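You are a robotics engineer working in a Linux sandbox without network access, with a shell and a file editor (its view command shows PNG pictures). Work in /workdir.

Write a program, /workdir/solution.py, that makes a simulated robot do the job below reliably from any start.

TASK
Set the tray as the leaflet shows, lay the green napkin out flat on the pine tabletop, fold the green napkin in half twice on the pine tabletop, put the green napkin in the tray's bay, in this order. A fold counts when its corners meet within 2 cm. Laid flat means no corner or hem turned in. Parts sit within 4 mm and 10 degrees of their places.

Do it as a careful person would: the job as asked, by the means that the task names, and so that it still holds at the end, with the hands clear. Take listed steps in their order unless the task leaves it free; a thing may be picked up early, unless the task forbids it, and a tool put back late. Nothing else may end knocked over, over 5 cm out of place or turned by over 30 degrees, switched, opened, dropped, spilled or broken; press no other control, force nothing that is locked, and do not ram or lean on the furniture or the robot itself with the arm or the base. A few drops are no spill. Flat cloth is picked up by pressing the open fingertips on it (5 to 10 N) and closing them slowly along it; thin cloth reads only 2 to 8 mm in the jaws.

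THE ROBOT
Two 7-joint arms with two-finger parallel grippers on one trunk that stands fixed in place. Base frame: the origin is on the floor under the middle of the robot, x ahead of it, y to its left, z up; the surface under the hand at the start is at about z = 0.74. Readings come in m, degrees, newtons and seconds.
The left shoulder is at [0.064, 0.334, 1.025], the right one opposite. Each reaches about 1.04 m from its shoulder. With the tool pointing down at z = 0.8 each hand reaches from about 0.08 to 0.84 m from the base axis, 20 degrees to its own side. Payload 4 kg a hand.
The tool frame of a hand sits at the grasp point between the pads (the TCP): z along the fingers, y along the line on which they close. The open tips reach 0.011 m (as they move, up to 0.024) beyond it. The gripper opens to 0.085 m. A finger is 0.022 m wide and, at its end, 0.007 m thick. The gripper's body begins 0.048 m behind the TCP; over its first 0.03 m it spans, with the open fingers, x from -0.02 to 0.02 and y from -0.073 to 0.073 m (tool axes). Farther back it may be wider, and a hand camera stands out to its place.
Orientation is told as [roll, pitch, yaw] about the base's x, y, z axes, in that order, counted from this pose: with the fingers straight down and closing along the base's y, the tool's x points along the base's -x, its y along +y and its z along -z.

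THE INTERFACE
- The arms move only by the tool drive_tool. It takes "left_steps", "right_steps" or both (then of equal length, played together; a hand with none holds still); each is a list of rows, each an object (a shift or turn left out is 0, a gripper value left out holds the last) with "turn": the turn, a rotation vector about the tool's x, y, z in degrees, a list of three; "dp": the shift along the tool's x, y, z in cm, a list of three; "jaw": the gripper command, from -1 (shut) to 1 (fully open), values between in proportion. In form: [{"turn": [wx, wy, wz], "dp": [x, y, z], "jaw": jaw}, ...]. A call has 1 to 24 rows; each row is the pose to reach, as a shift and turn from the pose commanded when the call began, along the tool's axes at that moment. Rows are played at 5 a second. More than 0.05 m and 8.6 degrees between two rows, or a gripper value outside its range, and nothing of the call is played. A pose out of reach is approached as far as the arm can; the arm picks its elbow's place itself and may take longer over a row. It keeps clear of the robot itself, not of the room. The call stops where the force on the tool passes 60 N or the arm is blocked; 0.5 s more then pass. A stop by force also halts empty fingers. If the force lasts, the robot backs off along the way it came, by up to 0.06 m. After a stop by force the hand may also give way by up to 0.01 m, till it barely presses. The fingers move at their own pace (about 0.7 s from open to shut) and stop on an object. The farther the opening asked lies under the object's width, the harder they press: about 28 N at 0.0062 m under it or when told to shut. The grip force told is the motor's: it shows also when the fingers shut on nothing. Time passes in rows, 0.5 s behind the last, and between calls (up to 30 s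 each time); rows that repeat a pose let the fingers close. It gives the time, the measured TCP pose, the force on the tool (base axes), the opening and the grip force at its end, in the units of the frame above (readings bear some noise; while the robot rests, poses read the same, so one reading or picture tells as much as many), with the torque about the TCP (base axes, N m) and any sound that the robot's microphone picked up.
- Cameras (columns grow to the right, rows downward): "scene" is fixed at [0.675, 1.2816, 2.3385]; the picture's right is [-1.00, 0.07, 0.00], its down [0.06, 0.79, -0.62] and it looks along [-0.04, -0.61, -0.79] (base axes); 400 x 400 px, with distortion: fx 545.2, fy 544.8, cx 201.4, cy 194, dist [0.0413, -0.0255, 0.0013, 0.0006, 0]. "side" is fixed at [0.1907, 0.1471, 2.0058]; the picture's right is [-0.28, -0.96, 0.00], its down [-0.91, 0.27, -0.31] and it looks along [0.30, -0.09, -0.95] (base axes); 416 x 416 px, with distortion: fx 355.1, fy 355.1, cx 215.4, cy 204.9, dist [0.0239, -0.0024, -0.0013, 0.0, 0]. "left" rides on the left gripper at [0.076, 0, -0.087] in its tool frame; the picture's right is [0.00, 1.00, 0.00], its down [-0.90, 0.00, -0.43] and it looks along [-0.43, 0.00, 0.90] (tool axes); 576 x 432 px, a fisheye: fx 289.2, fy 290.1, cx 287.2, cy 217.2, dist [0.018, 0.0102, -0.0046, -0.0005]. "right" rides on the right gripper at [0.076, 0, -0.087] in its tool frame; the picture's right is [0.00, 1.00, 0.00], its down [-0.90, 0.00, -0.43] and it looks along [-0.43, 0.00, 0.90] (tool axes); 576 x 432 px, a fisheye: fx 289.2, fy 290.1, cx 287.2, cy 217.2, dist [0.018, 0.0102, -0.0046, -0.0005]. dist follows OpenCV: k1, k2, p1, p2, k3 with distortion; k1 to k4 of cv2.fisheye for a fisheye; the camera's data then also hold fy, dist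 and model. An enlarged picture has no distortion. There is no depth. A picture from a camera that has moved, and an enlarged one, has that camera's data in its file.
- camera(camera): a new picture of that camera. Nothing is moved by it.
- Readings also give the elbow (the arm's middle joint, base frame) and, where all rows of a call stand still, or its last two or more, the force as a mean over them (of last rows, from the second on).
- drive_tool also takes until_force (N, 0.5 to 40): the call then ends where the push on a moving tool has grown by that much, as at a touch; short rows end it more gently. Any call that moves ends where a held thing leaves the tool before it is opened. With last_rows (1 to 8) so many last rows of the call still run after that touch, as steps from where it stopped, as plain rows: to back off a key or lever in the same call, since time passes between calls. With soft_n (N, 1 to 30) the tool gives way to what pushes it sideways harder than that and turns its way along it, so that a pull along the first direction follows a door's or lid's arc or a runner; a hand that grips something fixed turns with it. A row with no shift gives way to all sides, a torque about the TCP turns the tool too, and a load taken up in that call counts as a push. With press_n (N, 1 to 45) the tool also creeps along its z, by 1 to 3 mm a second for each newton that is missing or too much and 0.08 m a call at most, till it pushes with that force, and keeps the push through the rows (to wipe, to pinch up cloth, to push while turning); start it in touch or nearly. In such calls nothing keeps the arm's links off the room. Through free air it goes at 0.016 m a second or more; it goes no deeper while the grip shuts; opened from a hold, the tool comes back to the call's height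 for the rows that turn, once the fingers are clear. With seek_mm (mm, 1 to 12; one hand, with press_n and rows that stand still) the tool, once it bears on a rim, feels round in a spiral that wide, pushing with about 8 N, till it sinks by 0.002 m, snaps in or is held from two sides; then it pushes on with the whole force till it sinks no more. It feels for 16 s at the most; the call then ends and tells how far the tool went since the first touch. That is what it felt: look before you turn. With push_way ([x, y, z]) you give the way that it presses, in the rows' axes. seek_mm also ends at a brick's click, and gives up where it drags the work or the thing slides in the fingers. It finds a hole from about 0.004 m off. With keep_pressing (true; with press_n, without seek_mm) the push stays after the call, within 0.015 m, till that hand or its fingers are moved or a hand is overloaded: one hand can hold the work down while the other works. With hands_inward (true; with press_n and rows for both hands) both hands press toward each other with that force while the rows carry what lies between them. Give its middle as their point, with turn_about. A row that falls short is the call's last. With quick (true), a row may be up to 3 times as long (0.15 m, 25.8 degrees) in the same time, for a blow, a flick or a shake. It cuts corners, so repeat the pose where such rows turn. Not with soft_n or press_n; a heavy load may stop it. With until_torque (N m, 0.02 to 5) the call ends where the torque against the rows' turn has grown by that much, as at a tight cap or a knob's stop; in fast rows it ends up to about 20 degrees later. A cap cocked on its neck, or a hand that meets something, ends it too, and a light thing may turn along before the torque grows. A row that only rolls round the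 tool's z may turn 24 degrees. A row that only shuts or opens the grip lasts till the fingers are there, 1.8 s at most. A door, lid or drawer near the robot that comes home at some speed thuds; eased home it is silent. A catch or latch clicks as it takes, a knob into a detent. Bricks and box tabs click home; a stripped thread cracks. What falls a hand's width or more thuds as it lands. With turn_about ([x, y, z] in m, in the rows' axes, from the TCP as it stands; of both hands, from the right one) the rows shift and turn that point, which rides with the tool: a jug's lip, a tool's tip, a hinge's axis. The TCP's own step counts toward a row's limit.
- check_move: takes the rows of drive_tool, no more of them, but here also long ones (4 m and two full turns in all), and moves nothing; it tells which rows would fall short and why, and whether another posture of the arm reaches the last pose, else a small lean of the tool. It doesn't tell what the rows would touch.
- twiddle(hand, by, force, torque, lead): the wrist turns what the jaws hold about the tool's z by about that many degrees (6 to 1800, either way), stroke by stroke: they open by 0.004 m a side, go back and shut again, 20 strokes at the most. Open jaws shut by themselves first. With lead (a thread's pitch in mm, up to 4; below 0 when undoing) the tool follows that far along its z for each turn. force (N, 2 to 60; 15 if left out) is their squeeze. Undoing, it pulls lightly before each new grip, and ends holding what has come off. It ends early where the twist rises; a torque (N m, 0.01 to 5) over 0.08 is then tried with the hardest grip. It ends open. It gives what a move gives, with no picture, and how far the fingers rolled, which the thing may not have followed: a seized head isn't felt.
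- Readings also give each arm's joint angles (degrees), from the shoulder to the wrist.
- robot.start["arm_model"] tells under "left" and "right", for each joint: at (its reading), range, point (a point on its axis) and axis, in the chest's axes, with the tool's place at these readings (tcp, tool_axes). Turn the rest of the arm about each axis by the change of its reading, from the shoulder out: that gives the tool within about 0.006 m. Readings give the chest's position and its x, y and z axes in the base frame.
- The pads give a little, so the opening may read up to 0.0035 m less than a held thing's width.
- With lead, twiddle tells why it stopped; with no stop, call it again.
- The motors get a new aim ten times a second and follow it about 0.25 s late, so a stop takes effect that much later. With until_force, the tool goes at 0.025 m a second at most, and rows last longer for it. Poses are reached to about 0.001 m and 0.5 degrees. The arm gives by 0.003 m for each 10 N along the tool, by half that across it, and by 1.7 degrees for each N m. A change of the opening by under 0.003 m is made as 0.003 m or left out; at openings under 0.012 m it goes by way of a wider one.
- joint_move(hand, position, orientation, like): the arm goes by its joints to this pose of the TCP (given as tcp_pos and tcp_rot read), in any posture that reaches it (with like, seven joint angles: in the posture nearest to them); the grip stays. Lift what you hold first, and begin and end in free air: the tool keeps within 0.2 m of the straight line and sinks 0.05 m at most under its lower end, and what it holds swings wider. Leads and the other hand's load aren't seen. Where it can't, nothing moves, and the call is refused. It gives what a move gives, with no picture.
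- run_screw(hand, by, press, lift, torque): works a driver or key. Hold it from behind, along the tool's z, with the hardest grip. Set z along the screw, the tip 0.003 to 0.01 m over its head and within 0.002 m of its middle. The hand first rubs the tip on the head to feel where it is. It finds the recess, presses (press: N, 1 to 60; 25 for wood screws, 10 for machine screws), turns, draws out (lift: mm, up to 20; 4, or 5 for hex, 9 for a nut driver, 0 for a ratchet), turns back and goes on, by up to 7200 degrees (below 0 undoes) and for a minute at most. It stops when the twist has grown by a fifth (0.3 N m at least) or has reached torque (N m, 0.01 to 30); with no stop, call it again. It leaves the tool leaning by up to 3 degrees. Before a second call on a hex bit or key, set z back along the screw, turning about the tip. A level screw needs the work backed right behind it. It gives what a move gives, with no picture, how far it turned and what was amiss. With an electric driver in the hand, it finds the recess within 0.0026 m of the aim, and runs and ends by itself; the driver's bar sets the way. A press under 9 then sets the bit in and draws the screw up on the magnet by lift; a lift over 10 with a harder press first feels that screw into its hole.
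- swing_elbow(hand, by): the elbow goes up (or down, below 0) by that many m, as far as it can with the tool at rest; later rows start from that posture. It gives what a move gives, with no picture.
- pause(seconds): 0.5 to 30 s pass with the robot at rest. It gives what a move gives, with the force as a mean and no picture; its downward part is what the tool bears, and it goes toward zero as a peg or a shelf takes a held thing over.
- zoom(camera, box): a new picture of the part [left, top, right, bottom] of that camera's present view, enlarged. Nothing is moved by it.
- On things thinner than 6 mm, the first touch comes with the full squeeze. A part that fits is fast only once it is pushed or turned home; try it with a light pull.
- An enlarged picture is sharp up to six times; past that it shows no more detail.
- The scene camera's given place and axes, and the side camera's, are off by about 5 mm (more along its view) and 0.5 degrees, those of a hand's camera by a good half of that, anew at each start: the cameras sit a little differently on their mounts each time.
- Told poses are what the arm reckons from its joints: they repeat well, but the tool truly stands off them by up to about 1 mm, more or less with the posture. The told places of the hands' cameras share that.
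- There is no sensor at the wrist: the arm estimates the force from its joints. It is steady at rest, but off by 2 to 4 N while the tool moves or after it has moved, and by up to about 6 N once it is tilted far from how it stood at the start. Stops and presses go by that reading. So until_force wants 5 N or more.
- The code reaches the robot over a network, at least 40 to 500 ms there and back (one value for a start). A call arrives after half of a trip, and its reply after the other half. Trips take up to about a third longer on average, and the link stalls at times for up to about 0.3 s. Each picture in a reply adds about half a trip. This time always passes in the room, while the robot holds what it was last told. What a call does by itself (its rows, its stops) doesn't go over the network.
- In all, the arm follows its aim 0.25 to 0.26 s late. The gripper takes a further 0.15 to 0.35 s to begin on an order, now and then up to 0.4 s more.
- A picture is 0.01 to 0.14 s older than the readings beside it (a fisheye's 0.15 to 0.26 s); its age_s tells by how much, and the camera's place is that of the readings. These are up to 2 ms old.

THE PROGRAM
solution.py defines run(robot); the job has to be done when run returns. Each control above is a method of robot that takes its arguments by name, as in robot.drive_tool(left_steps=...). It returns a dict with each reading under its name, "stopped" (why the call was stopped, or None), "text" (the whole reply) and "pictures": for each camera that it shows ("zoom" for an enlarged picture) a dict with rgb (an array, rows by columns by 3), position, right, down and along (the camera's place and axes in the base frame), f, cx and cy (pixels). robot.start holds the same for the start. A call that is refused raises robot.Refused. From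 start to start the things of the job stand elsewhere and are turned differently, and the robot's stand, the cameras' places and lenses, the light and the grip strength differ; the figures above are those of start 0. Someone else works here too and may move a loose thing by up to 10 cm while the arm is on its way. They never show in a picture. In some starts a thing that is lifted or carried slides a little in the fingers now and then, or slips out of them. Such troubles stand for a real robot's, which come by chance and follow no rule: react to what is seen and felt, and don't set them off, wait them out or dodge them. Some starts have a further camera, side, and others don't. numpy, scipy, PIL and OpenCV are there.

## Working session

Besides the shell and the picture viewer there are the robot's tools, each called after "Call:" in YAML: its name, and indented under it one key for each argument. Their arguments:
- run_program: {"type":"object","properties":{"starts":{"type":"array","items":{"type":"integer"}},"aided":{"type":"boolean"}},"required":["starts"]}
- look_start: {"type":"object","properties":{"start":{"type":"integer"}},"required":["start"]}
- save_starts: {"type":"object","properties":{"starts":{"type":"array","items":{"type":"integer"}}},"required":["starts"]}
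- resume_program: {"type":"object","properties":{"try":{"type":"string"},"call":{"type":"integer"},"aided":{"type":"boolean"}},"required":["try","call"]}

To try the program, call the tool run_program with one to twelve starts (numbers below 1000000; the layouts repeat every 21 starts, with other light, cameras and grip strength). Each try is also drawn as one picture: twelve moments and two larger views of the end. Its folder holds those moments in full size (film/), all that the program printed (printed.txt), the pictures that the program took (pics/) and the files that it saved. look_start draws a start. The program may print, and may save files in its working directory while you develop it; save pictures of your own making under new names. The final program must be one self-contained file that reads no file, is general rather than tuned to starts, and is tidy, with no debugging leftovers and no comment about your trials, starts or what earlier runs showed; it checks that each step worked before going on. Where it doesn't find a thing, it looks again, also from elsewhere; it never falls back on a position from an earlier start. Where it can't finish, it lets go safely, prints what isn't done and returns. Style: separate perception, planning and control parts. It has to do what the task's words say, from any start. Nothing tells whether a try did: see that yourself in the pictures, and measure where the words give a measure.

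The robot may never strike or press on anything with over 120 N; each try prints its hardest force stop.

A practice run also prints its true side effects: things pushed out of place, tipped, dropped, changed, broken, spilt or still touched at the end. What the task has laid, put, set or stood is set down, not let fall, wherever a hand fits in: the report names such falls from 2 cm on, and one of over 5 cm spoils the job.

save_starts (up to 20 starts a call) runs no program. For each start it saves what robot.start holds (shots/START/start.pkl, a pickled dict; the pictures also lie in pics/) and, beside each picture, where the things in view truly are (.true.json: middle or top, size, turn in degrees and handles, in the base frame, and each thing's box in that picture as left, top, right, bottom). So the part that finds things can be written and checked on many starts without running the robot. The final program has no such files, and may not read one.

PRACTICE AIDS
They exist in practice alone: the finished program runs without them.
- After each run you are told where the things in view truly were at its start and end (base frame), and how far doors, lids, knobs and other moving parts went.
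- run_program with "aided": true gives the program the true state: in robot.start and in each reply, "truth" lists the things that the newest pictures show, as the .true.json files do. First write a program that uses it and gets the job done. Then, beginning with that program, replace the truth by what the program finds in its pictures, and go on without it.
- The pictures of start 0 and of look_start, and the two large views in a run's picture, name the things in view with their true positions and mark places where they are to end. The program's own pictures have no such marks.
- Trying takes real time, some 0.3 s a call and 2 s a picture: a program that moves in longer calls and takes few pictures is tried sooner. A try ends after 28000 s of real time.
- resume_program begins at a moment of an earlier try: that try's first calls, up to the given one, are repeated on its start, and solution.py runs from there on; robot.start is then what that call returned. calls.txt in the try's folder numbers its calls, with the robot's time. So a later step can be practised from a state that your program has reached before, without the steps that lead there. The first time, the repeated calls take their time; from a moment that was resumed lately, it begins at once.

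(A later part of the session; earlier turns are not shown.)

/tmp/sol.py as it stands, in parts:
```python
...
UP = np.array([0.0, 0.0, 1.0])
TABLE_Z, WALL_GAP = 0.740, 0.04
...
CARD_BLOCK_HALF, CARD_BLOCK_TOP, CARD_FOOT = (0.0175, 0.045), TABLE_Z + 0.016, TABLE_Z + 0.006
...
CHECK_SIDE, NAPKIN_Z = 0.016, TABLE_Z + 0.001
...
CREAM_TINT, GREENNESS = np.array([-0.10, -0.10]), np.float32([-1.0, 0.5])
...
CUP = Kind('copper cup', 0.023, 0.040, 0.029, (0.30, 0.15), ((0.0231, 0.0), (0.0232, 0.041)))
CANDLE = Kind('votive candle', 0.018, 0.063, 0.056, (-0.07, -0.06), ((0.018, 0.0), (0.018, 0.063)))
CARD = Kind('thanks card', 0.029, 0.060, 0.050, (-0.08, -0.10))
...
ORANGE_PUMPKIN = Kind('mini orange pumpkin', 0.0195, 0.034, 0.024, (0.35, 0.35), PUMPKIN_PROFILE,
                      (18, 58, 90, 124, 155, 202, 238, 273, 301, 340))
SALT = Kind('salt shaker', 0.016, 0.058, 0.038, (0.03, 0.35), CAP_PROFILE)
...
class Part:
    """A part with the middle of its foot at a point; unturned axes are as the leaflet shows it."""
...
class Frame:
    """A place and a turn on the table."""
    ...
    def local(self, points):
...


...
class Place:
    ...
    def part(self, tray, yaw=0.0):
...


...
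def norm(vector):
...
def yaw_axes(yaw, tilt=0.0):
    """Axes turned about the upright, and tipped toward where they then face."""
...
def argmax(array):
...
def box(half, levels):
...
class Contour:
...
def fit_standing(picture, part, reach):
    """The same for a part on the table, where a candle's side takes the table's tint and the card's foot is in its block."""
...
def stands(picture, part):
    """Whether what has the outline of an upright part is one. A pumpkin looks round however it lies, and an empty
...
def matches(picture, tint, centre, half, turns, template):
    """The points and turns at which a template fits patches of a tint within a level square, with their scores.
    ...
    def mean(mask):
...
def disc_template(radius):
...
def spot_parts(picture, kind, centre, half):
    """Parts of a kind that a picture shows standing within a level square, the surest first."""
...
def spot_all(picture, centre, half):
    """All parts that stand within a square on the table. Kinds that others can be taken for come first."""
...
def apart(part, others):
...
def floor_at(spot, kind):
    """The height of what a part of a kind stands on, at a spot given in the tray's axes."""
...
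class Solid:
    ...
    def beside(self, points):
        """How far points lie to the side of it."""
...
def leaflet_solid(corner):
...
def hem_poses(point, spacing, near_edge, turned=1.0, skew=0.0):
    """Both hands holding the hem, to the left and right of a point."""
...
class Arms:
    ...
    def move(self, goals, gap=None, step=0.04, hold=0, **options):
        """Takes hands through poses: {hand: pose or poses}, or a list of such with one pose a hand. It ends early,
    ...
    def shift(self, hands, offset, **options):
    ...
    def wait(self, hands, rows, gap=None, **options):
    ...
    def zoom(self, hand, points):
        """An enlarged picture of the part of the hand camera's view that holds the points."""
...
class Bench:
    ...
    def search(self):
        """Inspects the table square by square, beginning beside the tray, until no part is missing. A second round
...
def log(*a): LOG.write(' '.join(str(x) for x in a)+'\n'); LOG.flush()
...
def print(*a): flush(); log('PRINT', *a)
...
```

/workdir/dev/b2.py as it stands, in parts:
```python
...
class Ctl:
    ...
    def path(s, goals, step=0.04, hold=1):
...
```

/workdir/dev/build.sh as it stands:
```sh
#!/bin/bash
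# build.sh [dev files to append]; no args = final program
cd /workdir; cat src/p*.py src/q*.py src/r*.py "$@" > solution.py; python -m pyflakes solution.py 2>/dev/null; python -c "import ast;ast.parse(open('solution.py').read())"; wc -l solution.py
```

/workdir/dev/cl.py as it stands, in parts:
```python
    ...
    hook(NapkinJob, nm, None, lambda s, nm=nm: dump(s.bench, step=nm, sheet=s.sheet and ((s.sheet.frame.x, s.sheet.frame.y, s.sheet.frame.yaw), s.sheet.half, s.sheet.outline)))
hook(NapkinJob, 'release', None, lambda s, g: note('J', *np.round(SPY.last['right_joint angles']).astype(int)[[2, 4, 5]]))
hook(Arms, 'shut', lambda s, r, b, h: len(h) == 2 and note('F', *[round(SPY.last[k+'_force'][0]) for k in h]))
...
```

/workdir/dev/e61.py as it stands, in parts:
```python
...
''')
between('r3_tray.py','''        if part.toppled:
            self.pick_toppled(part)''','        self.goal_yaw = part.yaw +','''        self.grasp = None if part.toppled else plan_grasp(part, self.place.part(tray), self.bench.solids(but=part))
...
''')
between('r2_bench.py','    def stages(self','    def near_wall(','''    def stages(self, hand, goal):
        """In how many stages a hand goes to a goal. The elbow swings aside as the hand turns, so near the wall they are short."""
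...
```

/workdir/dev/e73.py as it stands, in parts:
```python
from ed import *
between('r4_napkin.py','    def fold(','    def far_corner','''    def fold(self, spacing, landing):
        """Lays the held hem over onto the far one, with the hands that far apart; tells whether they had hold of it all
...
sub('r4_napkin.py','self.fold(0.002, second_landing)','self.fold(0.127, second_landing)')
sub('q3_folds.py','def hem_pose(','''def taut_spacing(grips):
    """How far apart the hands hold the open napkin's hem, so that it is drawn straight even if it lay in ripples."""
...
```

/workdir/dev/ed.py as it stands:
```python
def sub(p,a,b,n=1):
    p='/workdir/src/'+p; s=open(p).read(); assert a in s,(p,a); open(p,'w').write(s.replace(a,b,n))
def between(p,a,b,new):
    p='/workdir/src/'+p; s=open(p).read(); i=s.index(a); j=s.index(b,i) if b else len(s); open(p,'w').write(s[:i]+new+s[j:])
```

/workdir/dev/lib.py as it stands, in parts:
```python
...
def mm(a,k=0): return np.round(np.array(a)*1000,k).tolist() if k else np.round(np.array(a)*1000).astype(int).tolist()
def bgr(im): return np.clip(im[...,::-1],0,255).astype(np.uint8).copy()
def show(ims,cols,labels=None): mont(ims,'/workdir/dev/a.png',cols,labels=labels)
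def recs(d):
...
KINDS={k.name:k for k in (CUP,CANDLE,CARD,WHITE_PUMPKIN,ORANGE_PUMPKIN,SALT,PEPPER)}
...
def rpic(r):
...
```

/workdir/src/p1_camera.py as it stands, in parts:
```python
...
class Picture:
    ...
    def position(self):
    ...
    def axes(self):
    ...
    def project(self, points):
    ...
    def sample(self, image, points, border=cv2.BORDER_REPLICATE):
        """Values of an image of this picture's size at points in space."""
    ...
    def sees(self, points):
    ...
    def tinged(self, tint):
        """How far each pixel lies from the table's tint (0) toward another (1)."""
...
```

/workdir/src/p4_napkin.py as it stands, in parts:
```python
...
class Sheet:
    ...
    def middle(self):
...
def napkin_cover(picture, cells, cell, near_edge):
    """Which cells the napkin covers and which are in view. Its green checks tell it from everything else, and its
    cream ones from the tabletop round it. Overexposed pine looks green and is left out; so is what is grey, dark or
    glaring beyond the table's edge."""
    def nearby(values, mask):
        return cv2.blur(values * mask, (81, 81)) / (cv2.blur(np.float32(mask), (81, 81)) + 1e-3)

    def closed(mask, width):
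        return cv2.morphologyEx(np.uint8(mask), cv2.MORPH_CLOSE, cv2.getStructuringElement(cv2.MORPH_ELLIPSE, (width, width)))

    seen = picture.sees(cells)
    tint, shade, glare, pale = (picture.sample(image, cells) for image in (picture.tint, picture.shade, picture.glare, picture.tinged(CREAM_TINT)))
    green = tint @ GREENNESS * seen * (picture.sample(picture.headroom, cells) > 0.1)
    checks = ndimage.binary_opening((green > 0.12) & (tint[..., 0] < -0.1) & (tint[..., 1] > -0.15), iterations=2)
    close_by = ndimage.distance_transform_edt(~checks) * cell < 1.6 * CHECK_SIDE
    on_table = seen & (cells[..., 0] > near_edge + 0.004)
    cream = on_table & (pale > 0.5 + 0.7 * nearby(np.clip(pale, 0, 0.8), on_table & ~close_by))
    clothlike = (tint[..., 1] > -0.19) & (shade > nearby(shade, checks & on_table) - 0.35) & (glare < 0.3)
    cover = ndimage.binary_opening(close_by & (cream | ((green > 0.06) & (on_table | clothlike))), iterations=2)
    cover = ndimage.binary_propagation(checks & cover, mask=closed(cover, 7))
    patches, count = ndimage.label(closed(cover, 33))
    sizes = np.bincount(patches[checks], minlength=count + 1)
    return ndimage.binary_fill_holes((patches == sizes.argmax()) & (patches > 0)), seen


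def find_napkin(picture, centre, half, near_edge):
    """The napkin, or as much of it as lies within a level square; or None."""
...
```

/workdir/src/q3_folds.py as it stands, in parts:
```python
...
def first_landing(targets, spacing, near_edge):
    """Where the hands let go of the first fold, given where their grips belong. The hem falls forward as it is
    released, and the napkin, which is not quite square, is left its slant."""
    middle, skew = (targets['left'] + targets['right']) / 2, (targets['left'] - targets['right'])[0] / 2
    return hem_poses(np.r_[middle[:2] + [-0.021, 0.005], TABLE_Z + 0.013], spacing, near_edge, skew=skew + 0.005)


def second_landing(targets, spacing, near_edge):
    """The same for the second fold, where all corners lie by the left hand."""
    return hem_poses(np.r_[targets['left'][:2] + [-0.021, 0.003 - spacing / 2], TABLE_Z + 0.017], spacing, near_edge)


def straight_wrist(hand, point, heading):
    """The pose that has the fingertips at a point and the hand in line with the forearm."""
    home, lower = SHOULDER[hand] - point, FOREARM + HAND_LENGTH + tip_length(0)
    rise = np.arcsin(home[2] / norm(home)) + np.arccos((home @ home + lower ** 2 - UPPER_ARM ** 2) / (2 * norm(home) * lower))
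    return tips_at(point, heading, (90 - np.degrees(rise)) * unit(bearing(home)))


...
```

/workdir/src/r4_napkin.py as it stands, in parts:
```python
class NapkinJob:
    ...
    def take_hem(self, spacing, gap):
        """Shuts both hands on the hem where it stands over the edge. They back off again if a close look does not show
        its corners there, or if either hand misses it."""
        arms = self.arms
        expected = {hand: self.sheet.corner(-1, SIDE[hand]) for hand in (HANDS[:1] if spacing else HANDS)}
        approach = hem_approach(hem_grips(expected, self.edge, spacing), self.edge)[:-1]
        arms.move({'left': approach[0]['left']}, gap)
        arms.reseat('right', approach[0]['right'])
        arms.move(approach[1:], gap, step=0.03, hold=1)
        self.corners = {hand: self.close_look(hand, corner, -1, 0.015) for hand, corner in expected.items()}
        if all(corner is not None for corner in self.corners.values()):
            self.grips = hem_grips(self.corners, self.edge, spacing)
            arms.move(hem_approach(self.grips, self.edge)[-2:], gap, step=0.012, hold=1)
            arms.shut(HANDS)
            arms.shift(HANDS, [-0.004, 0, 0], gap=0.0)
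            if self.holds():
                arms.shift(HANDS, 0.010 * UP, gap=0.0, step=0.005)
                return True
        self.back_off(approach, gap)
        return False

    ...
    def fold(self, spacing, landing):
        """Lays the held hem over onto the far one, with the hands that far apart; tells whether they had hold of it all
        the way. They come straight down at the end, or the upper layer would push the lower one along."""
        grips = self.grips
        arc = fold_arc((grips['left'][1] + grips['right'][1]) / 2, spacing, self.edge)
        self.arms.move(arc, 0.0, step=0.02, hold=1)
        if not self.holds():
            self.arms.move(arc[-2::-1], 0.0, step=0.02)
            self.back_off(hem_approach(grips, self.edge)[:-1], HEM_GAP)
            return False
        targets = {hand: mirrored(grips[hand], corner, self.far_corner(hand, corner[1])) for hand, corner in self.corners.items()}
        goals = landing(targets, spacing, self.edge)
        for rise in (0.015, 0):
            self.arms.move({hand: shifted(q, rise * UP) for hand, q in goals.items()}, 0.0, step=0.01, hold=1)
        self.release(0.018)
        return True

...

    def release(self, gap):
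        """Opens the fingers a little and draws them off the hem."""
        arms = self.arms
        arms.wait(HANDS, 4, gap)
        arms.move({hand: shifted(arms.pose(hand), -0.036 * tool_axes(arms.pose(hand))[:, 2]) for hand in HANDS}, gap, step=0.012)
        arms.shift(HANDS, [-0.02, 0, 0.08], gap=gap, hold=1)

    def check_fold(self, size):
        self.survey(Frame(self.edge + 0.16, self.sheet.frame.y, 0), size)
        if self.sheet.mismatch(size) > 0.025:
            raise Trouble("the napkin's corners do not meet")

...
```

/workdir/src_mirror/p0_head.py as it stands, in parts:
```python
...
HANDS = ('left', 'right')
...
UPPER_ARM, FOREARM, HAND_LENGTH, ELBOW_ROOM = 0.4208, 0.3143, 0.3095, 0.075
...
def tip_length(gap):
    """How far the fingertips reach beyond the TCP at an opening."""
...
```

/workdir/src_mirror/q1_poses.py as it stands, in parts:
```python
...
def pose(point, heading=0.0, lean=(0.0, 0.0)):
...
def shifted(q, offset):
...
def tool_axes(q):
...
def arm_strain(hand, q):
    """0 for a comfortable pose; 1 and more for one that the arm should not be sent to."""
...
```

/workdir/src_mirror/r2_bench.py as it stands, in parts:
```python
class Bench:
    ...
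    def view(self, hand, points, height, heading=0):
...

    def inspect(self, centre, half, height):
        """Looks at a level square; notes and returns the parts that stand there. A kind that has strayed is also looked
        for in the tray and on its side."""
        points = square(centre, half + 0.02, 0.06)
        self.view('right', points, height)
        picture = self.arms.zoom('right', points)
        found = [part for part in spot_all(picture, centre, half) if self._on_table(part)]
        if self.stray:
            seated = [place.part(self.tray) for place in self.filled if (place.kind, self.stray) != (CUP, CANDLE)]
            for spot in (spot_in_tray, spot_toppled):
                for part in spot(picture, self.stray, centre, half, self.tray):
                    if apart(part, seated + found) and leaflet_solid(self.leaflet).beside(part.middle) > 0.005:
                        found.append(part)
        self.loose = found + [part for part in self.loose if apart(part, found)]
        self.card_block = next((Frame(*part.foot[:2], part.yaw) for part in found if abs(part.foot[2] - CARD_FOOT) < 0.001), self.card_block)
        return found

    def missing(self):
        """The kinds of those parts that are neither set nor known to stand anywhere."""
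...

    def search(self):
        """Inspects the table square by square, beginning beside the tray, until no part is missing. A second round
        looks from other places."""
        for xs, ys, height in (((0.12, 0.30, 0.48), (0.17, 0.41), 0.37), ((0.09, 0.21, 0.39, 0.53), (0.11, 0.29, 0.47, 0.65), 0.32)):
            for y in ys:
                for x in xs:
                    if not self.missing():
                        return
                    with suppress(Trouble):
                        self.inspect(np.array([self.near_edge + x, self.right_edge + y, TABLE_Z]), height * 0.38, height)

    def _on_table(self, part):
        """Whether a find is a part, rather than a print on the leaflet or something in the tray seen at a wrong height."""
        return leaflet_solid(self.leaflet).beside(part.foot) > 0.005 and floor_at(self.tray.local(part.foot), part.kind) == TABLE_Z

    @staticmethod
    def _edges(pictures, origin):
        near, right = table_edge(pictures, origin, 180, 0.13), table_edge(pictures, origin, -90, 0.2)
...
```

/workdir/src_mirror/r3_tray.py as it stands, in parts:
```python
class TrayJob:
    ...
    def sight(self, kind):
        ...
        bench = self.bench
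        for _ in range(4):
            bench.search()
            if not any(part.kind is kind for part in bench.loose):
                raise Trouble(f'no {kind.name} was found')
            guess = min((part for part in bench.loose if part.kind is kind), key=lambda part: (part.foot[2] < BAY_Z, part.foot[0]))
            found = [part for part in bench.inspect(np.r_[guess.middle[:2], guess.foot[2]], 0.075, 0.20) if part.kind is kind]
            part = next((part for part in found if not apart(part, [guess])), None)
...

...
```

View /workdir/dev/a.png

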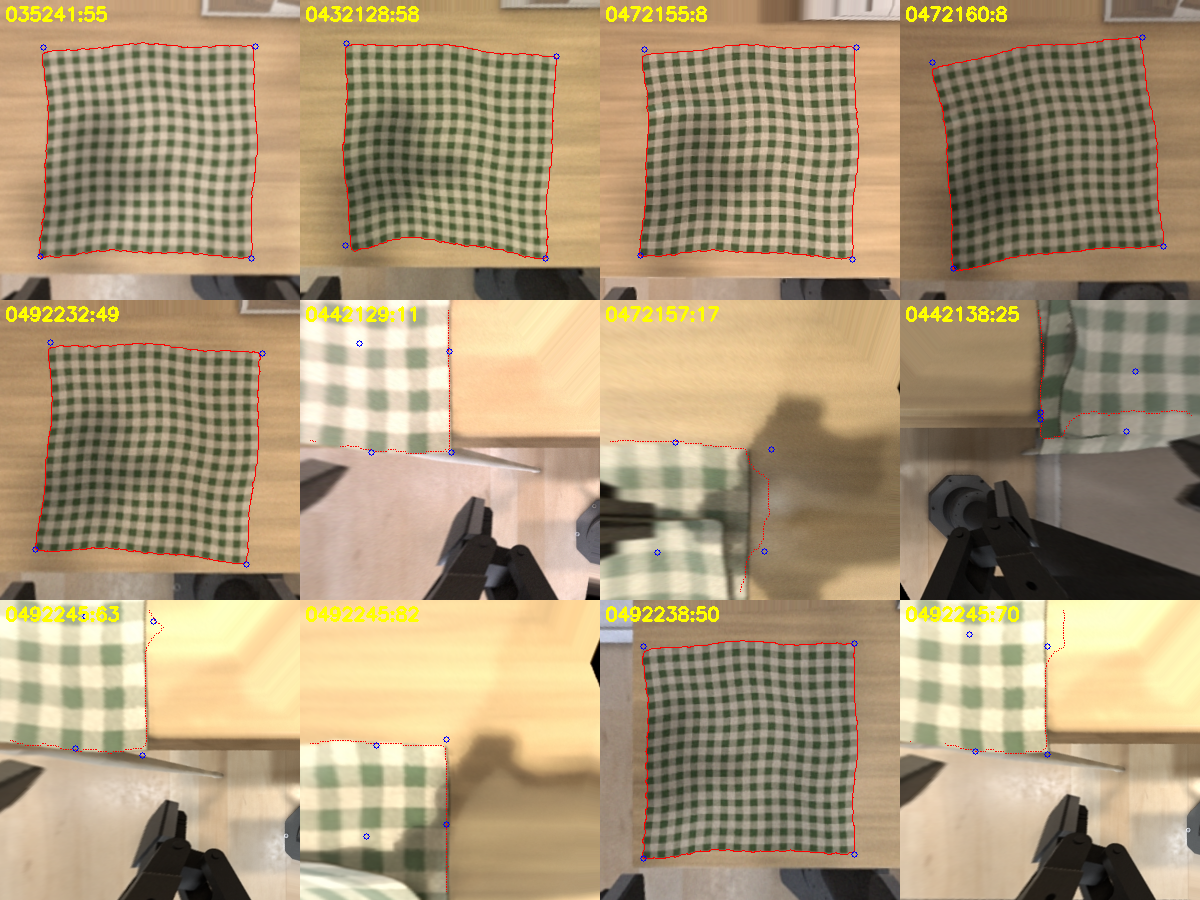

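```bash
cd /workdir/dev; cat > t83.py <<'E'
from lib import *
import re
ims=[];lab=[]
for a in sys.argv[1:]:
    d,k=a.split(':'); d=d[:3]+'_start'+d[3:]; r=recs(d)[int(k)]; t=open('/workdir/runs/'+d+'/log.txt').read()
    m=re.search(r'tray \[(\d+),.*edges \[(-\d+)',t); ex=(int(m[1])+int(m[2]))/1000
    o=[x for x in r['truth'] if x['name']=='green napkin'][0]; C=np.array(o['own_corners']); p=rpic(r)
    s=1 if r['cam']=='left' else -1; q=-1 if r['tag']=='hem' else 1; L=C[C[:,2]<.75]; c=np.r_[L[np.argmax(L[:,0]*q+L[:,1]*s)][:2],NAPKIN_Z]; v=.09
    sh=find_napkin(p,c,v,ex); n=200
    g=np.stack(np.meshgrid(np.linspace(v,-v,n),np.linspace(v,-v,n),indexing='ij'),-1); P=np.dstack([g+c[:2],np.full((n,n),NAPKIN_Z)])
    im=bgr(p.sample(np.float32(r['pic']['rgb']),P)); px=lambda u:tuple(np.round((v-(u[:2]-c[:2]))[::-1]/(2*v)*(n-1)).astype(int).tolist())
    for u in sh.outline: cv2.circle(im,px(u),0,(0,0,255))
    T=p.sample(p.tint,P); G=T@GREENNESS
    m=np.uint8(np.dstack([T[...,1]>-.19,(G>.06)*.5+(G>.12)*.5,p.sample(p.glare,P)>.3])*255)
    m2=np.uint8(np.dstack([p.sample(p.tinged(CREAM_TINT),P).clip(0,2)/2]*3)*255)
    ims+=[im,m,m2]; lab+=[a,'B t1,G gr,R gl','pale']
show(ims,6,lab)
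E
python t83.py 0442138:25 0472191:30 0432128:81 0472170:30 0442134:25 0442135:17
```

```text
(no output)
```

View /workdir/dev/a.png

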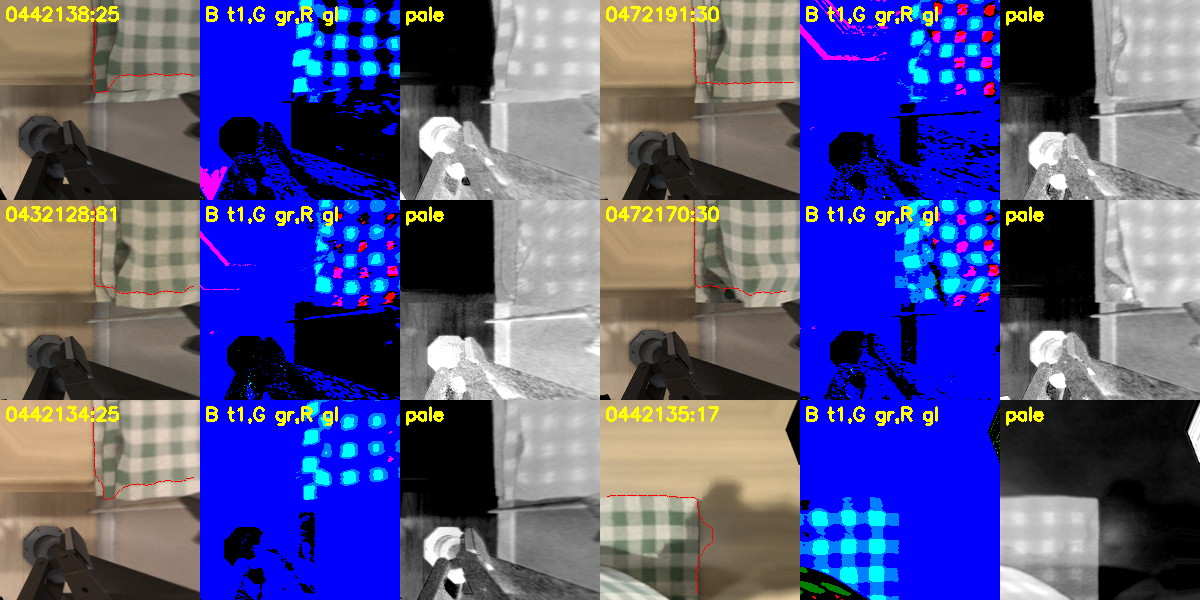

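```bash
cd /workdir/dev; cp ../src/p4_napkin.py /tmp/p4_a.py; python - <<'E'
from ed import *
sub('p4_napkin.py','''    cream = on_table & (pale > 0.5 + 0.7 * nearby(np.clip(pale, 0, 0.8), on_table & ~close_by))
''','''    cream = on_table & (pale > 0.55 * nearby(pale, on_table & checks) + 0.45 * nearby(np.clip(pale, 0, 0.8), on_table & ~close_by))
''')
E
python t81.py /tmp/n2.pk 035 040 043 044 047 048 049 2>&1 | tail -20
```

```text
S 0 343 rag [14, 20, 36] size [345.5, 349.0] [10.0, 2.3] err [5.0, 8.4, 14.5]
   bad [('035238', 55, (21, 12)), ('035245', 48, (14, 11)), ('0432114', 53, (14, 12)), ('0432128', 58, (20, 15)), ('0432128', 59, (20, 14)), ('0432128', 64, (22, 14)), ('0432128', 65, (21, 15)), ('0432128', 66, (18, 14)), ('0442135', 7, (14, 8)), ('0472156', 7, (15, 12)), ('0472170', 8, (25, 14)), ('0472191', 8, (22, 12)), ('0472191', 9, (21, 11)), ('0472191', 11, (20, 13)), ('0482212', 8, (27, 18)), ('0482212', 9, (24, 13)), ('0482212', 11, (22, 12)), ('0482219', 7, (14, 13))]
S 1 196 rag [8, 10, 17] size [175.5, 350.0] [2.0, 3.1] err 
   bad []
S 2 227 rag [14, 18, 23] size [175.7, 178.9] [2.6, 2.2] err 
   bad [('0442138', 23, (25, 0)), ('0472156', 30, (23, 0)), ('0472156', 31, (22, 0)), ('0472160', 30, (21, 0)), ('0472170', 29, (25, 0)), ('0472171', 27, (23, 0))]
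('heml', 1) 70 [0.6, 2.7] [1.3, 1.6] []
('heml', 2) 66 [-3.6, -1.0] [2.2, 3.0] [('0472170', 30, [10, 7])]
('heml', 4) 62 [-0.5, 0.7] [2.3, 2.2] [('0432128', 81, [9, 4]), ('0442134', 25, [9, -2]), ('0442138', 25, [19, -2]), ('0472157', 30, [-4, -7]), ('0472191', 30, [14, 4])]
('hemr', 1) 70 [-1.8, 1.2] [1.3, 1.5] []
('nearl', 1) 89 [0.3, -1.0] [1.3, 1.6] []
('nearl', 2) 88 [0.0, -1.7] [1.5, 1.5] []
('nearr', 1) 90 [3.4, 0.2] [1.0, 1.2] [('0472157', 17, [2, -12])]
```

```bash
cd /workdir/dev; cat > t84.py <<'E'
# part detection regression on search pictures
from lib import *
import re, multiprocessing as mp, time
cv2.setNumThreads(1)
def one(d):
    try: R=recs(d); t=open('/workdir/runs/'+d+'/log.txt').read()
    except Exception: return []
    m=re.search(r'tray \[(\d+), (-\d+)\].*edges \[(-\d+), (-\d+)',t)
    if not m: return []
    tx,ty,ex,ey=[int(v)/1e3 for v in m.groups()]; tray=Frame(tx,ty,0); out=[]
    for k,r in [(k,r) for k,r in enumerate(R) if r['tag']=='search' and r.get('truth')][:4]:
        p=rpic(r); a=p.axes[:,2]; c=p.position+a*(TABLE_Z+.03-p.position[2])/a[2]; c[2]=TABLE_Z; t0=time.process_time()
        F=[q for q in spot_all(p,c,.14) if floor_at(tray.local(q.foot),q.kind)==TABLE_Z and q.foot[0]>tx+ex and q.foot[1]>ty+ey and not(q.foot[0]>tx+.2 and q.foot[1]>ty-.14)]
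        T=[(o['name'],np.array(o.get('centre',o.get('middle')))) for o in r['truth'] if o['name'] in KINDS]
        out.append((d,k,'time',time.process_time()-t0))
        for n,x in T:
            if abs(x-c)[:2].max()<.125 and floor_at(tray.local(x),KINDS[n])==TABLE_Z:
                g=[q for q in F if norm((q.foot-x)[:2])<.008 and q.kind.name==n]; out.append((d,k,n,g[0].support if g else 0))
        for q in F:
            if not any(norm((q.foot-x)[:2])<.008 and q.kind.name==n for n,x in T): out.append((d,k,'false',(q.kind.name,round(q.support,2),mm(q.foot[:2]-[tx,ty]))))
    return out
if __name__=='__main__':
    ds=[os.path.basename(d) for g in sys.argv[1:] for d in sorted(glob.glob('/workdir/runs/'+g+'_*'))]
    with mp.Pool(2) as P: A=sum(P.map(one,ds,1),[])
    for n in KINDS: S=[a for a in A if a[2]==n]; print(n,len(S),np.percentile([a[3] for a in S],[5,20,50]).round(2),'missed',[(a[0][:3]+a[0][9:],a[1]) for a in S if not a[3]])
    print('false',[(a[0][:3]+a[0][9:],a[1],*a[3]) for a in A if a[2]=='false']); print('time',np.mean([a[3] for a in A if a[2]=='time']))
E
time python t84.py 034 035 036 041 043 049
```

```text
copper cup 136 [0.   0.   0.72] missed [('034213', 9), ('034217', 8), ('034217', 9), ('034218', 8), ('034225', 8), ('034225', 9), ('034226', 8), ('034227', 9), ('034227', 9), ('034228', 9), ('034228', 9), ('034229', 9), ('034230', 9), ('035231', 9), ('035233', 9), ('035233', 9), ('035238', 8), ('035238', 9), ('035242', 9), ('035243', 9), ('035251', 8), ('036301', 8), ('036301', 9), ('036306', 9), ('041406', 8), ('041406', 9), ('041410', 9), ('041415', 8), ('041417', 9), ('041417', 9), ('0432108', 8), ('0432111', 9), ('0432115', 8), ('0432115', 9), ('0432116', 8), ('0432117', 9), ('0432117', 9), ('0432118', 9), ('0432118', 9), ('0432119', 9),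 ('0432120', 9), ('0432128', 9), ('0492228', 9), ('0492228', 9), ('0492233', 8), ('0492233', 8), ('0492233', 9), ('0492237', 9), ('0492238', 9), ('0492242', 8), ('0492243', 9), ('0492243', 9), ('0492245', 9)]
votive candle 138 [0. 0. 1.] missed [('034223', 9), ('034227', 8), ('034229', 8), ('034230', 8), ('035231', 9), ('035232', 8), ('035232', 8), ('035233', 8), ('035242', 9), ('035242', 9), ('035243', 8), ('035251', 7), ('035251', 7), ('035251', 8), ('035251', 8), ('036306', 8), ('041410', 9), ('041410', 9), ('041417', 8), ('041419', 8), ('0432108', 9), ('0432111', 9), ('0432111', 9), ('0432117', 8), ('0432119', 8), ('0432120', 8), ('0492228', 7), ('0492228', 8), ('0492228', 21), ('0492237', 9), ('0492237', 9), ('0492238', 8), ('0492239', 9), ('0492243', 8), ('0492245', 8), ('0492246', 8)]
thanks card 41 [0.93 1.   1.  ] missed [('034229', 9), ('035231', 9)]
mini white pumpkin 63 [0.   0.   0.89] missed [('034213', 9), ('034214', 9), ('034215', 8), ('034223', 8), ('034230', 9), ('035233', 8), ('035243', 8), ('035245', 9), ('035251', 8), ('036306', 8), ('036308', 9), ('041404', 8), ('0432104', 9), ('0432114', 9), ('0432120', 9), ('0492228', 8), ('0492231', 8), ('0492238', 8), ('0492239', 8)]
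mini orange pumpkin 88 [0.   0.   0.69] missed [('034215', 9), ('034217', 8), ('034218', 8), ('034223', 8), ('034227', 9), ('035232', 8), ('035233', 7), ('035233', 8), ('035234', 9), ('035237', 8), ('035238', 8), ('035241', 9), ('035251', 7), ('035251', 8), ('036300', 8), ('036301', 8), ('036304', 9), ('041404', 9), ('041406', 8), ('041417', 8), ('0432108', 8), ('0432110', 9), ('0432115', 8), ('0432117', 9), ('0432128', 8), ('0492228', 8), ('0492231', 9), ('0492232', 8), ('0492233', 8), ('0492243', 9)]
salt shaker 80 [0.   0.   0.75] missed [('034215', 9), ('034217', 9), ('034218', 7), ('034223', 9), ('034225', 8), ('034228', 8), ('034229', 8), ('035231', 8), ('035234', 9), ('035238', 9), ('035241', 8), ('035242', 8), ('035243', 9), ('035245', 8), ('036301', 9), ('036306', 9), ('036308', 8), ('041404', 9), ('041406', 9), ('041410', 8), ('0432110', 8), ('0432111', 8), ('0432114', 8), ('0432115', 8), ('0432118', 8), ('0432119', 8), ('0492231', 9), ('0492233', 9), ('0492237', 8), ('0492238', 9), ('0492239', 9)]
pepper shaker 81 [0.   0.   0.88] missed [('034213', 8), ('034214', 8), ('034223', 8), ('034227', 8), ('034229', 8), ('034230', 8), ('035231', 8), ('035232', 9), ('035233', 9), ('035234', 9), ('035237', 8), ('035237', 55), ('035240', 8), ('035241', 8), ('035243', 8), ('035251', 7), ('035251', 8), ('036300', 8), ('036303', 8), ('036304', 8), ('036306', 8), ('041410', 8), ('041417', 9), ('041419', 8), ('0432104', 8), ('0432110', 8), ('0432117', 8), ('0432119', 8), ('0432120', 8), ('0492228', 9), ('0492232', 8), ('0492235', 8), ('0492237', 8), ('0492238', 8), ('0492239', 8), ('0492243', 8), ('0492245', 8), ('0492246', 8)]
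false [('035251', 7, 'mini orange pumpkin', 0.68, [-101, -162]), ('035251', 7, 'pepper shaker', 1.0, [-164, -348]), ('035251', 7, 'votive candle', 1.0, [-166, -273]), ('035251', 7, 'votive candle', 0.84, [-92, -238]), ('035251', 8, 'copper cup', 0.94, [29, -211]), ('035251', 8, 'mini orange pumpkin', 0.71, [-103, -161]), ('035251', 8, 'salt shaker', 0.81, [65, -151]), ('035251', 8, 'votive candle', 0.9, [-92, -239]), ('035251', 8, 'mini white pumpkin', 0.89, [1, -310])]
time 1.1521473412197802
real	2m14.296s
user	4m3.845s
sys	0m9.657s
```

```bash
cd /workdir/dev; python - <<'E'
s=open('t84.py').read()
s=s.replace("a=p.axes[:,2];","a=p.axes@np.r_[([p.width/2,p.height/2]-p.centre)/p.focal,1];").replace("abs(x-c)[:2].max()<.125","abs(x-c)[:2].max()<.125 and p.sees(x+box((.025,.025),[-.02,.03])).all()").replace("for d in sorted(glob.glob('/workdir/runs/'+g+'_*'))]","for d in sorted(glob.glob('/workdir/runs/'+g+'_*')) if '035_start251' not in d]")
open('t84.py','w').write(s)
E
time python t84.py 034 035 036 041 043 049
```

```text
copper cup 134 [0.66 0.73 0.89] missed [('034218', 7), ('034230', 8), ('0432120', 8), ('0492238', 7)]
votive candle 124 [0.72 0.97 1.  ] missed [('036301', 9), ('041406', 9), ('0492228', 7), ('0492228', 21), ('0492233', 9)]
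thanks card 88 [0.97 1.   1.  ] missed [('034225', 8), ('034229', 9), ('035232', 8), ('035232', 9)]
mini white pumpkin 82 [0.82 0.88 0.94] missed []
mini orange pumpkin 63 [0.64 0.71 0.78] missed [('034230', 7), ('035233', 7), ('036301', 7)]
salt shaker 72 [0.71 0.78 0.89] missed [('034218', 7), ('035237', 55)]
pepper shaker 66 [0.88 0.93 0.99] missed []
false [('035234', 7, 'thanks card', 0.84, [-254, -330])]
time 1.0826159651166671
real	2m3.743s
user	3m48.011s
sys	0m10.246s
```

```bash
cd /workdir/dev; python - <<'E'
from lib import *
ims=[];lab=[]
for a,n in (('036301:9',CANDLE),('041406:9',CANDLE),('0492228:7',CANDLE),('0492233:9',CANDLE),('0432120:8',CUP),('0492238:7',CUP),('035233:7',ORANGE_PUMPKIN),('036301:7',ORANGE_PUMPKIN),('034218:7',SALT),('035232:8',CARD),('035232:9',CARD),('034225:8',CARD)):
    d,k=a.split(':'); r=recs(d[:3]+'_start'+d[3:])[int(k)]; p=rpic(r); best=None
    for o in r['truth']:
        if o['name']==n.name:
            x=np.array(o['centre']); x[2]=CARD_FOOT if n is CARD else TABLE_Z
            if not p.sees(x[None]).all(): continue
            q=fit_standing(p,Part(n,x,yaw_axes(o.get('turn_deg',o.get('turn',-90))+90 if n is CARD else 0)),.008)
            top=CARD.height if n is CARD else max(n.profile)[1]
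            M=matches(p,n.tint,x+top*UP,.012,*((np.r_[-90:90:6],edge_on_template) if n is CARD else ([0],disc_template(max(n.profile)[0]))))
            f=spot_parts(p,n,x,.02)
            if not f or best is None: best=(x,round(q.support,2),[round(float(m[2]),2) for m in M],len(f),stands(p,q))
    print(a,n.name,best[1:]); u=p.project(best[0][None]+[0,0,.03])[0].astype(int); im=cv2.copyMakeBorder(bgr(p.rgb),90,90,90,90,0)[u[1]:u[1]+180,u[0]:u[0]+180]; ims.append(im); lab.append(a)
show(ims,6,lab)
E
```

```text
036301:9 votive candle (0.98, [0.82], 1, True)
041406:9 votive candle (0.98, [0.76], 1, True)
0492228:7 votive candle (1.0, [], 0, True)
0492233:9 votive candle (0.98, [0.79], 1, True)
0432120:8 copper cup (0.61, [0.71], 0, True)
0492238:7 copper cup (0.62, [0.72], 0, True)
035233:7 mini orange pumpkin (0.63, [0.87], 0, True)
036301:7 mini orange pumpkin (0.62, [0.87], 0, True)
034218:7 salt shaker (0.61, [0.8], 0, True)
035232:8 thanks card (1.0, [0.9], 1, True)
035232:9 thanks card (1.0, [0.9], 0, True)
034225:8 thanks card (1.0, [1.0], 1, True)
```

View /workdir/dev/a.png

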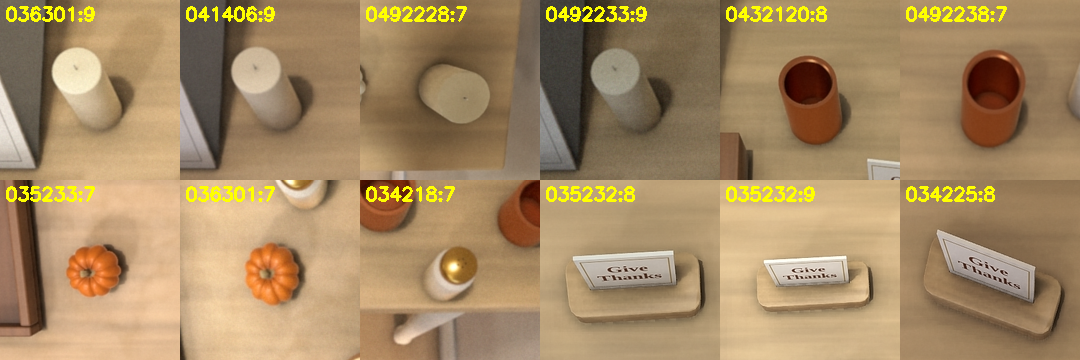

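```bash
cd /workdir/dev; python - <<'E'
from ed import *
sub('r2_bench.py','''    def inspect(self, centre, half, height):''','''    def inspect(self, centre, half, height, heading=0):''')
sub('r2_bench.py','''        self.view('right', points, height)
        picture = self.arms.zoom('right', points)
        found = [part for part in spot_all(picture, centre, half) if self._on_table(part)]
''','''        self.view('right', points, height, heading)
        picture = self.arms.zoom('right', points)
        found = [part for part in spot_all(picture, centre, half)
                 if self._possible(part) and floor_at(self.tray.local(part.foot), part.kind) == TABLE_Z]
''')
sub('r2_bench.py','''if apart(part, seated + found) and leaflet_solid(self.leaflet).beside(part.middle) > 0.005:''','''if apart(part, seated + found) and self._possible(part):''')
between('r2_bench.py','    def search(self):','    @staticmethod','''    def search(self):
        """Inspects the table square by square, beginning beside the tray, until no part is missing. Further rounds
        look from other places and closer."""
        for xs, ys, height, heading in (((0.12, 0.30, 0.48), (0.17, 0.41), 0.37, 0),
                                        ((0.09, 0.21, 0.39, 0.53), (0.11, 0.29, 0.47, 0.65), 0.32, 0),
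                                        ((0.09, 0.24, 0.39, 0.54), (0.09, 0.24, 0.39), 0.24, -45)):
            for y, x in product(ys, xs):
                if not self.missing():
                    return
                with suppress(Trouble):
                    self.inspect(np.array([self.near_edge + x, self.right_edge + y, TABLE_Z]), height * 0.38, height, heading)

    def _possible(self, part):
        """Whether a find can be a part, rather than a print on the leaflet or something beyond the table."""
        return leaflet_solid(self.leaflet).beside(part.middle) > 0.005 and (part.middle[:2] > (self.near_edge, self.right_edge)).all()

''')
sub('r3_tray.py','''        for _ in range(4):
            bench.search()''','''        for heading in (0, 0, -45, 45):
            bench.search()''')
sub('r3_tray.py','0.075, 0.20) if part.kind is kind]','0.075, 0.20, heading) if part.kind is kind]')
E
sed -n '/def search/,$p' ../src/r2_bench.py; python - <<'E'
from lib import *
for edge,ty in ((.419,-.02),(.419,-.07),(.369,-.07),(.269,-.02),(.269,-.22)):
    y=max(.35 if edge<.34 else .30,ty+.42); y2=np.interp(edge,[.27,.42],[.42,.35])
    for nm,yc,sp,z in(('f1',y,.318,.013),('f2',y2+.005,.127,.017)):
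        row=[]
        for dx,back,up in((0,0,0),(.02,0,0),(.025,.018,0),(0,.036,0),(.025,.036,0),(-.02,.036,.08),(0,.036,.08)):
            P=hem_poses(np.array([edge+.222+dx,yc,TABLE_Z+z]),sp,edge)
            row.append([round(float(arm_strain(h,shifted(q,-back*tool_axes(q)[:,2]+up*UP))),2) for h,q in P.items()])
        print(edge,ty,nm,row)
E
grep -n "def arm_strain" -A14 ../src/q1_poses.py
```

```text
    def search(self):
        """Inspects the table square by square, beginning beside the tray, until no part is missing. Further rounds
        look from other places and closer."""
        for xs, ys, height, heading in (((0.12, 0.30, 0.48), (0.17, 0.41), 0.37, 0),
                                        ((0.09, 0.21, 0.39, 0.53), (0.11, 0.29, 0.47, 0.65), 0.32, 0),
                                        ((0.09, 0.24, 0.39, 0.54), (0.09, 0.24, 0.39), 0.24, -45)):
            for y, x in product(ys, xs):
                if not self.missing():
                    return
                with suppress(Trouble):
                    self.inspect(np.array([self.near_edge + x, self.right_edge + y, TABLE_Z]), height * 0.38, height, heading)

    def _possible(self, part):
        """Whether a find can be a part, rather than a print on the leaflet or something beyond the table."""
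        return leaflet_solid(self.leaflet).beside(part.middle) > 0.005 and (part.middle[:2] > (self.near_edge, self.right_edge)).all()

    @staticmethod
    def _edges(pictures, origin):
        near, right = table_edge(pictures, origin, 180, 0.13), table_edge(pictures, origin, -90, 0.2)
        return near and right and (origin[0] - near, origin[1] - right)
0.419 -0.02 f1 [[0.99, 0.48], [1.27, 0.77], [1.45, 0.74], [1.22, 0.28], [1.56, 0.65], [1.07, 0.12], [1.34, 0.41]]
0.419 -0.02 f2 [[0.0, 0.98], [0.03, 1.26], [0.2, 1.22], [0.0, 0.77], [0.29, 1.12], [0.0, 0.62], [0.05, 0.9]]
0.419 -0.07 f1 [[0.5, 0.03], [0.79, 0.33], [0.96, 0.32], [0.71, 0.0], [1.07, 0.24], [0.55, 0.0], [0.83, 0.0]]
0.419 -0.07 f2 [[0.0, 0.98], [0.03, 1.26], [0.2, 1.22], [0.0, 0.77], [0.29, 1.12], [0.0, 0.62], [0.05, 0.9]]
0.369 -0.07 f1 [[0.0, 0.0], [0.07, 0.0], [0.24, 0.0], [0.01, 0.0], [0.36, 0.0], [0.0, 0.0], [0.14, 0.0]]
0.369 -0.07 f2 [[0.0, 0.55], [0.0, 0.81], [0.0, 0.77], [0.0, 0.32], [0.0, 0.66], [0.0, 0.19], [0.0, 0.46]]
0.269 -0.02 f1 [[0.0, 0.0], [0.0, 0.0], [0.0, 0.0], [0.0, 0.0], [0.0, 0.0], [0.0, 0.0], [0.0, 0.0]]
0.269 -0.02 f2 [[0.0, 0.0], [0.0, 0.11], [0.0, 0.04], [0.0, 0.0], [0.0, 0.0], [0.0, 0.12], [0.0, 0.13]]
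0.269 -0.22 f1 [[0.0, 0.0], [0.0, 0.0], [0.0, 0.0], [0.0, 0.0], [0.0, 0.0], [0.0, 0.0], [0.0, 0.0]]
0.269 -0.22 f2 [[0.0, 0.0], [0.0, 0.11], [0.0, 0.04], [0.0, 0.0], [0.0, 0.0], [0.0, 0.12], [0.0, 0.13]]
60:def arm_strain(hand, q):
61-    """0 for a comfortable pose; 1 and more for one that the arm should not be sent to."""
62-    joints, span = posture(hand, q)
63-    return max(0, (span - 0.66) / 0.058, (0.33 - span) / 0.06, (abs(joints[5]) - 95) / 17, (28 - joints[5]) / 16,
64-               (abs(joints[6]) - 110) / 45)
65-
66-
67-def elbow_of(hand, q):
68-    """Where the elbow is when it stands straight up."""
69-    joints = posture(hand, q)[0]
70-    return SHOULDER[hand] + UPPER_ARM * Rot.from_euler('ZY', [joints[0] * (-1 if hand == 'left' else 1), joints[1]], degrees=True).apply(UP)
71-
72-
73-def smooth_paths(starts, goals, step, hold):
74-    """Rows that take the hands together through their way points, starting and ending gently."""
```

```bash
cd /workdir/dev; sed -n '/^def smooth_paths/,/^def route/p' ../src/q1_poses.py | head -22; python - <<'E'
from ed import *
sub('q3_folds.py','''def straight_wrist(''','''def way_off_hem(q, sweep):
    """Poses that draw the open fingers off the hem. On the way they swing ahead from the wrist, to lay it over if it stays standing."""
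    swung = q + [sweep, 0, 0, 0, -np.degrees(sweep / HAND_LENGTH), 0]
    return [shifted(at, -back * tool_axes(at)[:, 2]) for at, back in ((q, 0.008), (swung, 0.010), (swung, 0.036))]


def straight_wrist(''')
between('r4_napkin.py','    def release(self, gap):','    def check_fold','''    def release(self, gap, sweep=0.0):
        """Opens the fingers a little and takes them off the hem."""
        arms = self.arms
        arms.wait(HANDS, 4, gap)
        arms.move({hand: way_off_hem(arms.pose(hand), sweep) for hand in HANDS}, gap, step=0.008)
        arms.shift(HANDS, [-0.02, 0, 0.08], gap=gap, hold=1)

''')
sub('r4_napkin.py','self.release(0.018)','self.release(0.018, 0.025)')
sub('r4_napkin.py','''        for rise in (0.015, 0):
            self.arms.move({hand: shifted(q, rise * UP) for''','''        for offset in ([-0.004, 0, 0.015], np.zeros(3)):
            self.arms.move({hand: shifted(q, offset) for''')
sub('r4_napkin.py','They come straight down at the end','They come down steeply at the end')
sub('r4_napkin.py','corner, -1, 0.015)','corner, -1, 0.022)')
sub('q3_folds.py','[-0.021, 0.005]','[-0.021, 0.0045]')
sub('q3_folds.py','[-0.021, 0.003 - spacing / 2]','[-0.019, 0.0035 - spacing / 2]')
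s=open('cl.py').read().replace("lambda s, g:","lambda s, *g:"); open('cl.py','w').write(s)
E
grep -n "HAND_LENGTH =\|HAND_LENGTH," ../src/p0_head.py; python - <<'E'
from lib import *
for edge,yc,sp in ((.419,.40,.318),(.419,.355,.127)):
    P=hem_poses(np.array([edge+.222,yc,TABLE_Z+.013]),sp,edge)
    print([[round(float(arm_strain(h,w)),2) for w in way_off_hem(q,.025)] for h,q in P.items()])
    print([(w[:3]+tool_axes(w)[:,2]*tip_length(.018)).round(3) for w in way_off_hem(P['left'],.025)])
E
cd ..; dev/build.sh dev/dbg.py dev/cl.py dev/notray.py; python dev/mock.py dbg.py cl.py notray.py 2>&1 | tail -2; grep -n "inspect\|_on_table" dev/dbg.py dev/drops.py
```

```text
def smooth_paths(starts, goals, step, hold):
    """Rows that take the hands together through their way points, starting and ending gently."""
    ways = {hand: np.vstack([starts[hand], goal]) for hand, goal in goals.items()}
    legs = [np.diff(way, axis=0) for way in ways.values()]
    lengths = np.max([np.maximum(norm(leg[:, :3]) / step, norm(leg[:, 3:]) / 8) for leg in legs], axis=0)
    knots = np.r_[0, np.cumsum(lengths + 1e-6)]
    count = int(np.ceil(knots[-1]))
    speed = np.r_[0.5, np.ones(count), 0.5] if count > 2 else np.ones(count)
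    stations = np.r_[np.cumsum(speed) / speed.sum(), np.ones(hold)] * knots[-1]
    return {hand: np.array([np.interp(stations, knots, column) for column in way.T]).T for hand, way in ways.items()}


def in_open_view(local):
    """Whether points, given in a hand camera's axes, show in its picture clear of the open fingers."""
    flat = local[..., :2]
    u, v = np.moveaxis(flat / (norm(flat)[..., None] + 1e-9) * np.arctan2(norm(flat), local[..., 2])[..., None], -1, 0)
    return (np.hypot(u, v) < 0.95) & (v > -0.70) & ((v < 0.10) | ((abs(u) < 0.27) & (v < 0.52)))


def view_pose(hand, points, height, heading, clearance=None):
    """A reachable pose whose camera, that high over the points, sees them from as nearly above as it can."""
    points = np.atleast_2d(points)
21:UPPER_ARM, FOREARM, HAND_LENGTH, ELBOW_ROOM = 0.4208, 0.3143, 0.3095, 0.075
[[1.04, 1.06, 1.2], [0.43, 0.44, 0.27]]
[array([0.641, 0.564, 0.76 ]), array([0.667, 0.565, 0.761]), array([0.665, 0.581, 0.782])]
[[0.0, 0.0, 0.0], [0.92, 0.93, 0.75]]
[array([0.641, 0.424, 0.76 ]), array([0.667, 0.425, 0.761]), array([0.665, 0.44 , 0.782])]
2122 solution.py
put_in_bay k15 E196 | S [150, 373] 0 [175, 175] rag 0 ov [-62, -62] E159 | S [70, 373] 0 [175, 175] rag 0 ov [17, 17] cnr -17 F 0 0 hem [2.0, 2.0]  J 53 -20 76 t167 n128
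end t 167.50000000000003 cpu 8 elbow y -0.249
```

```bash
cd /workdir; dev/build.sh dev/dbg.py dev/cl.py
```

```text
2121 solution.py
```

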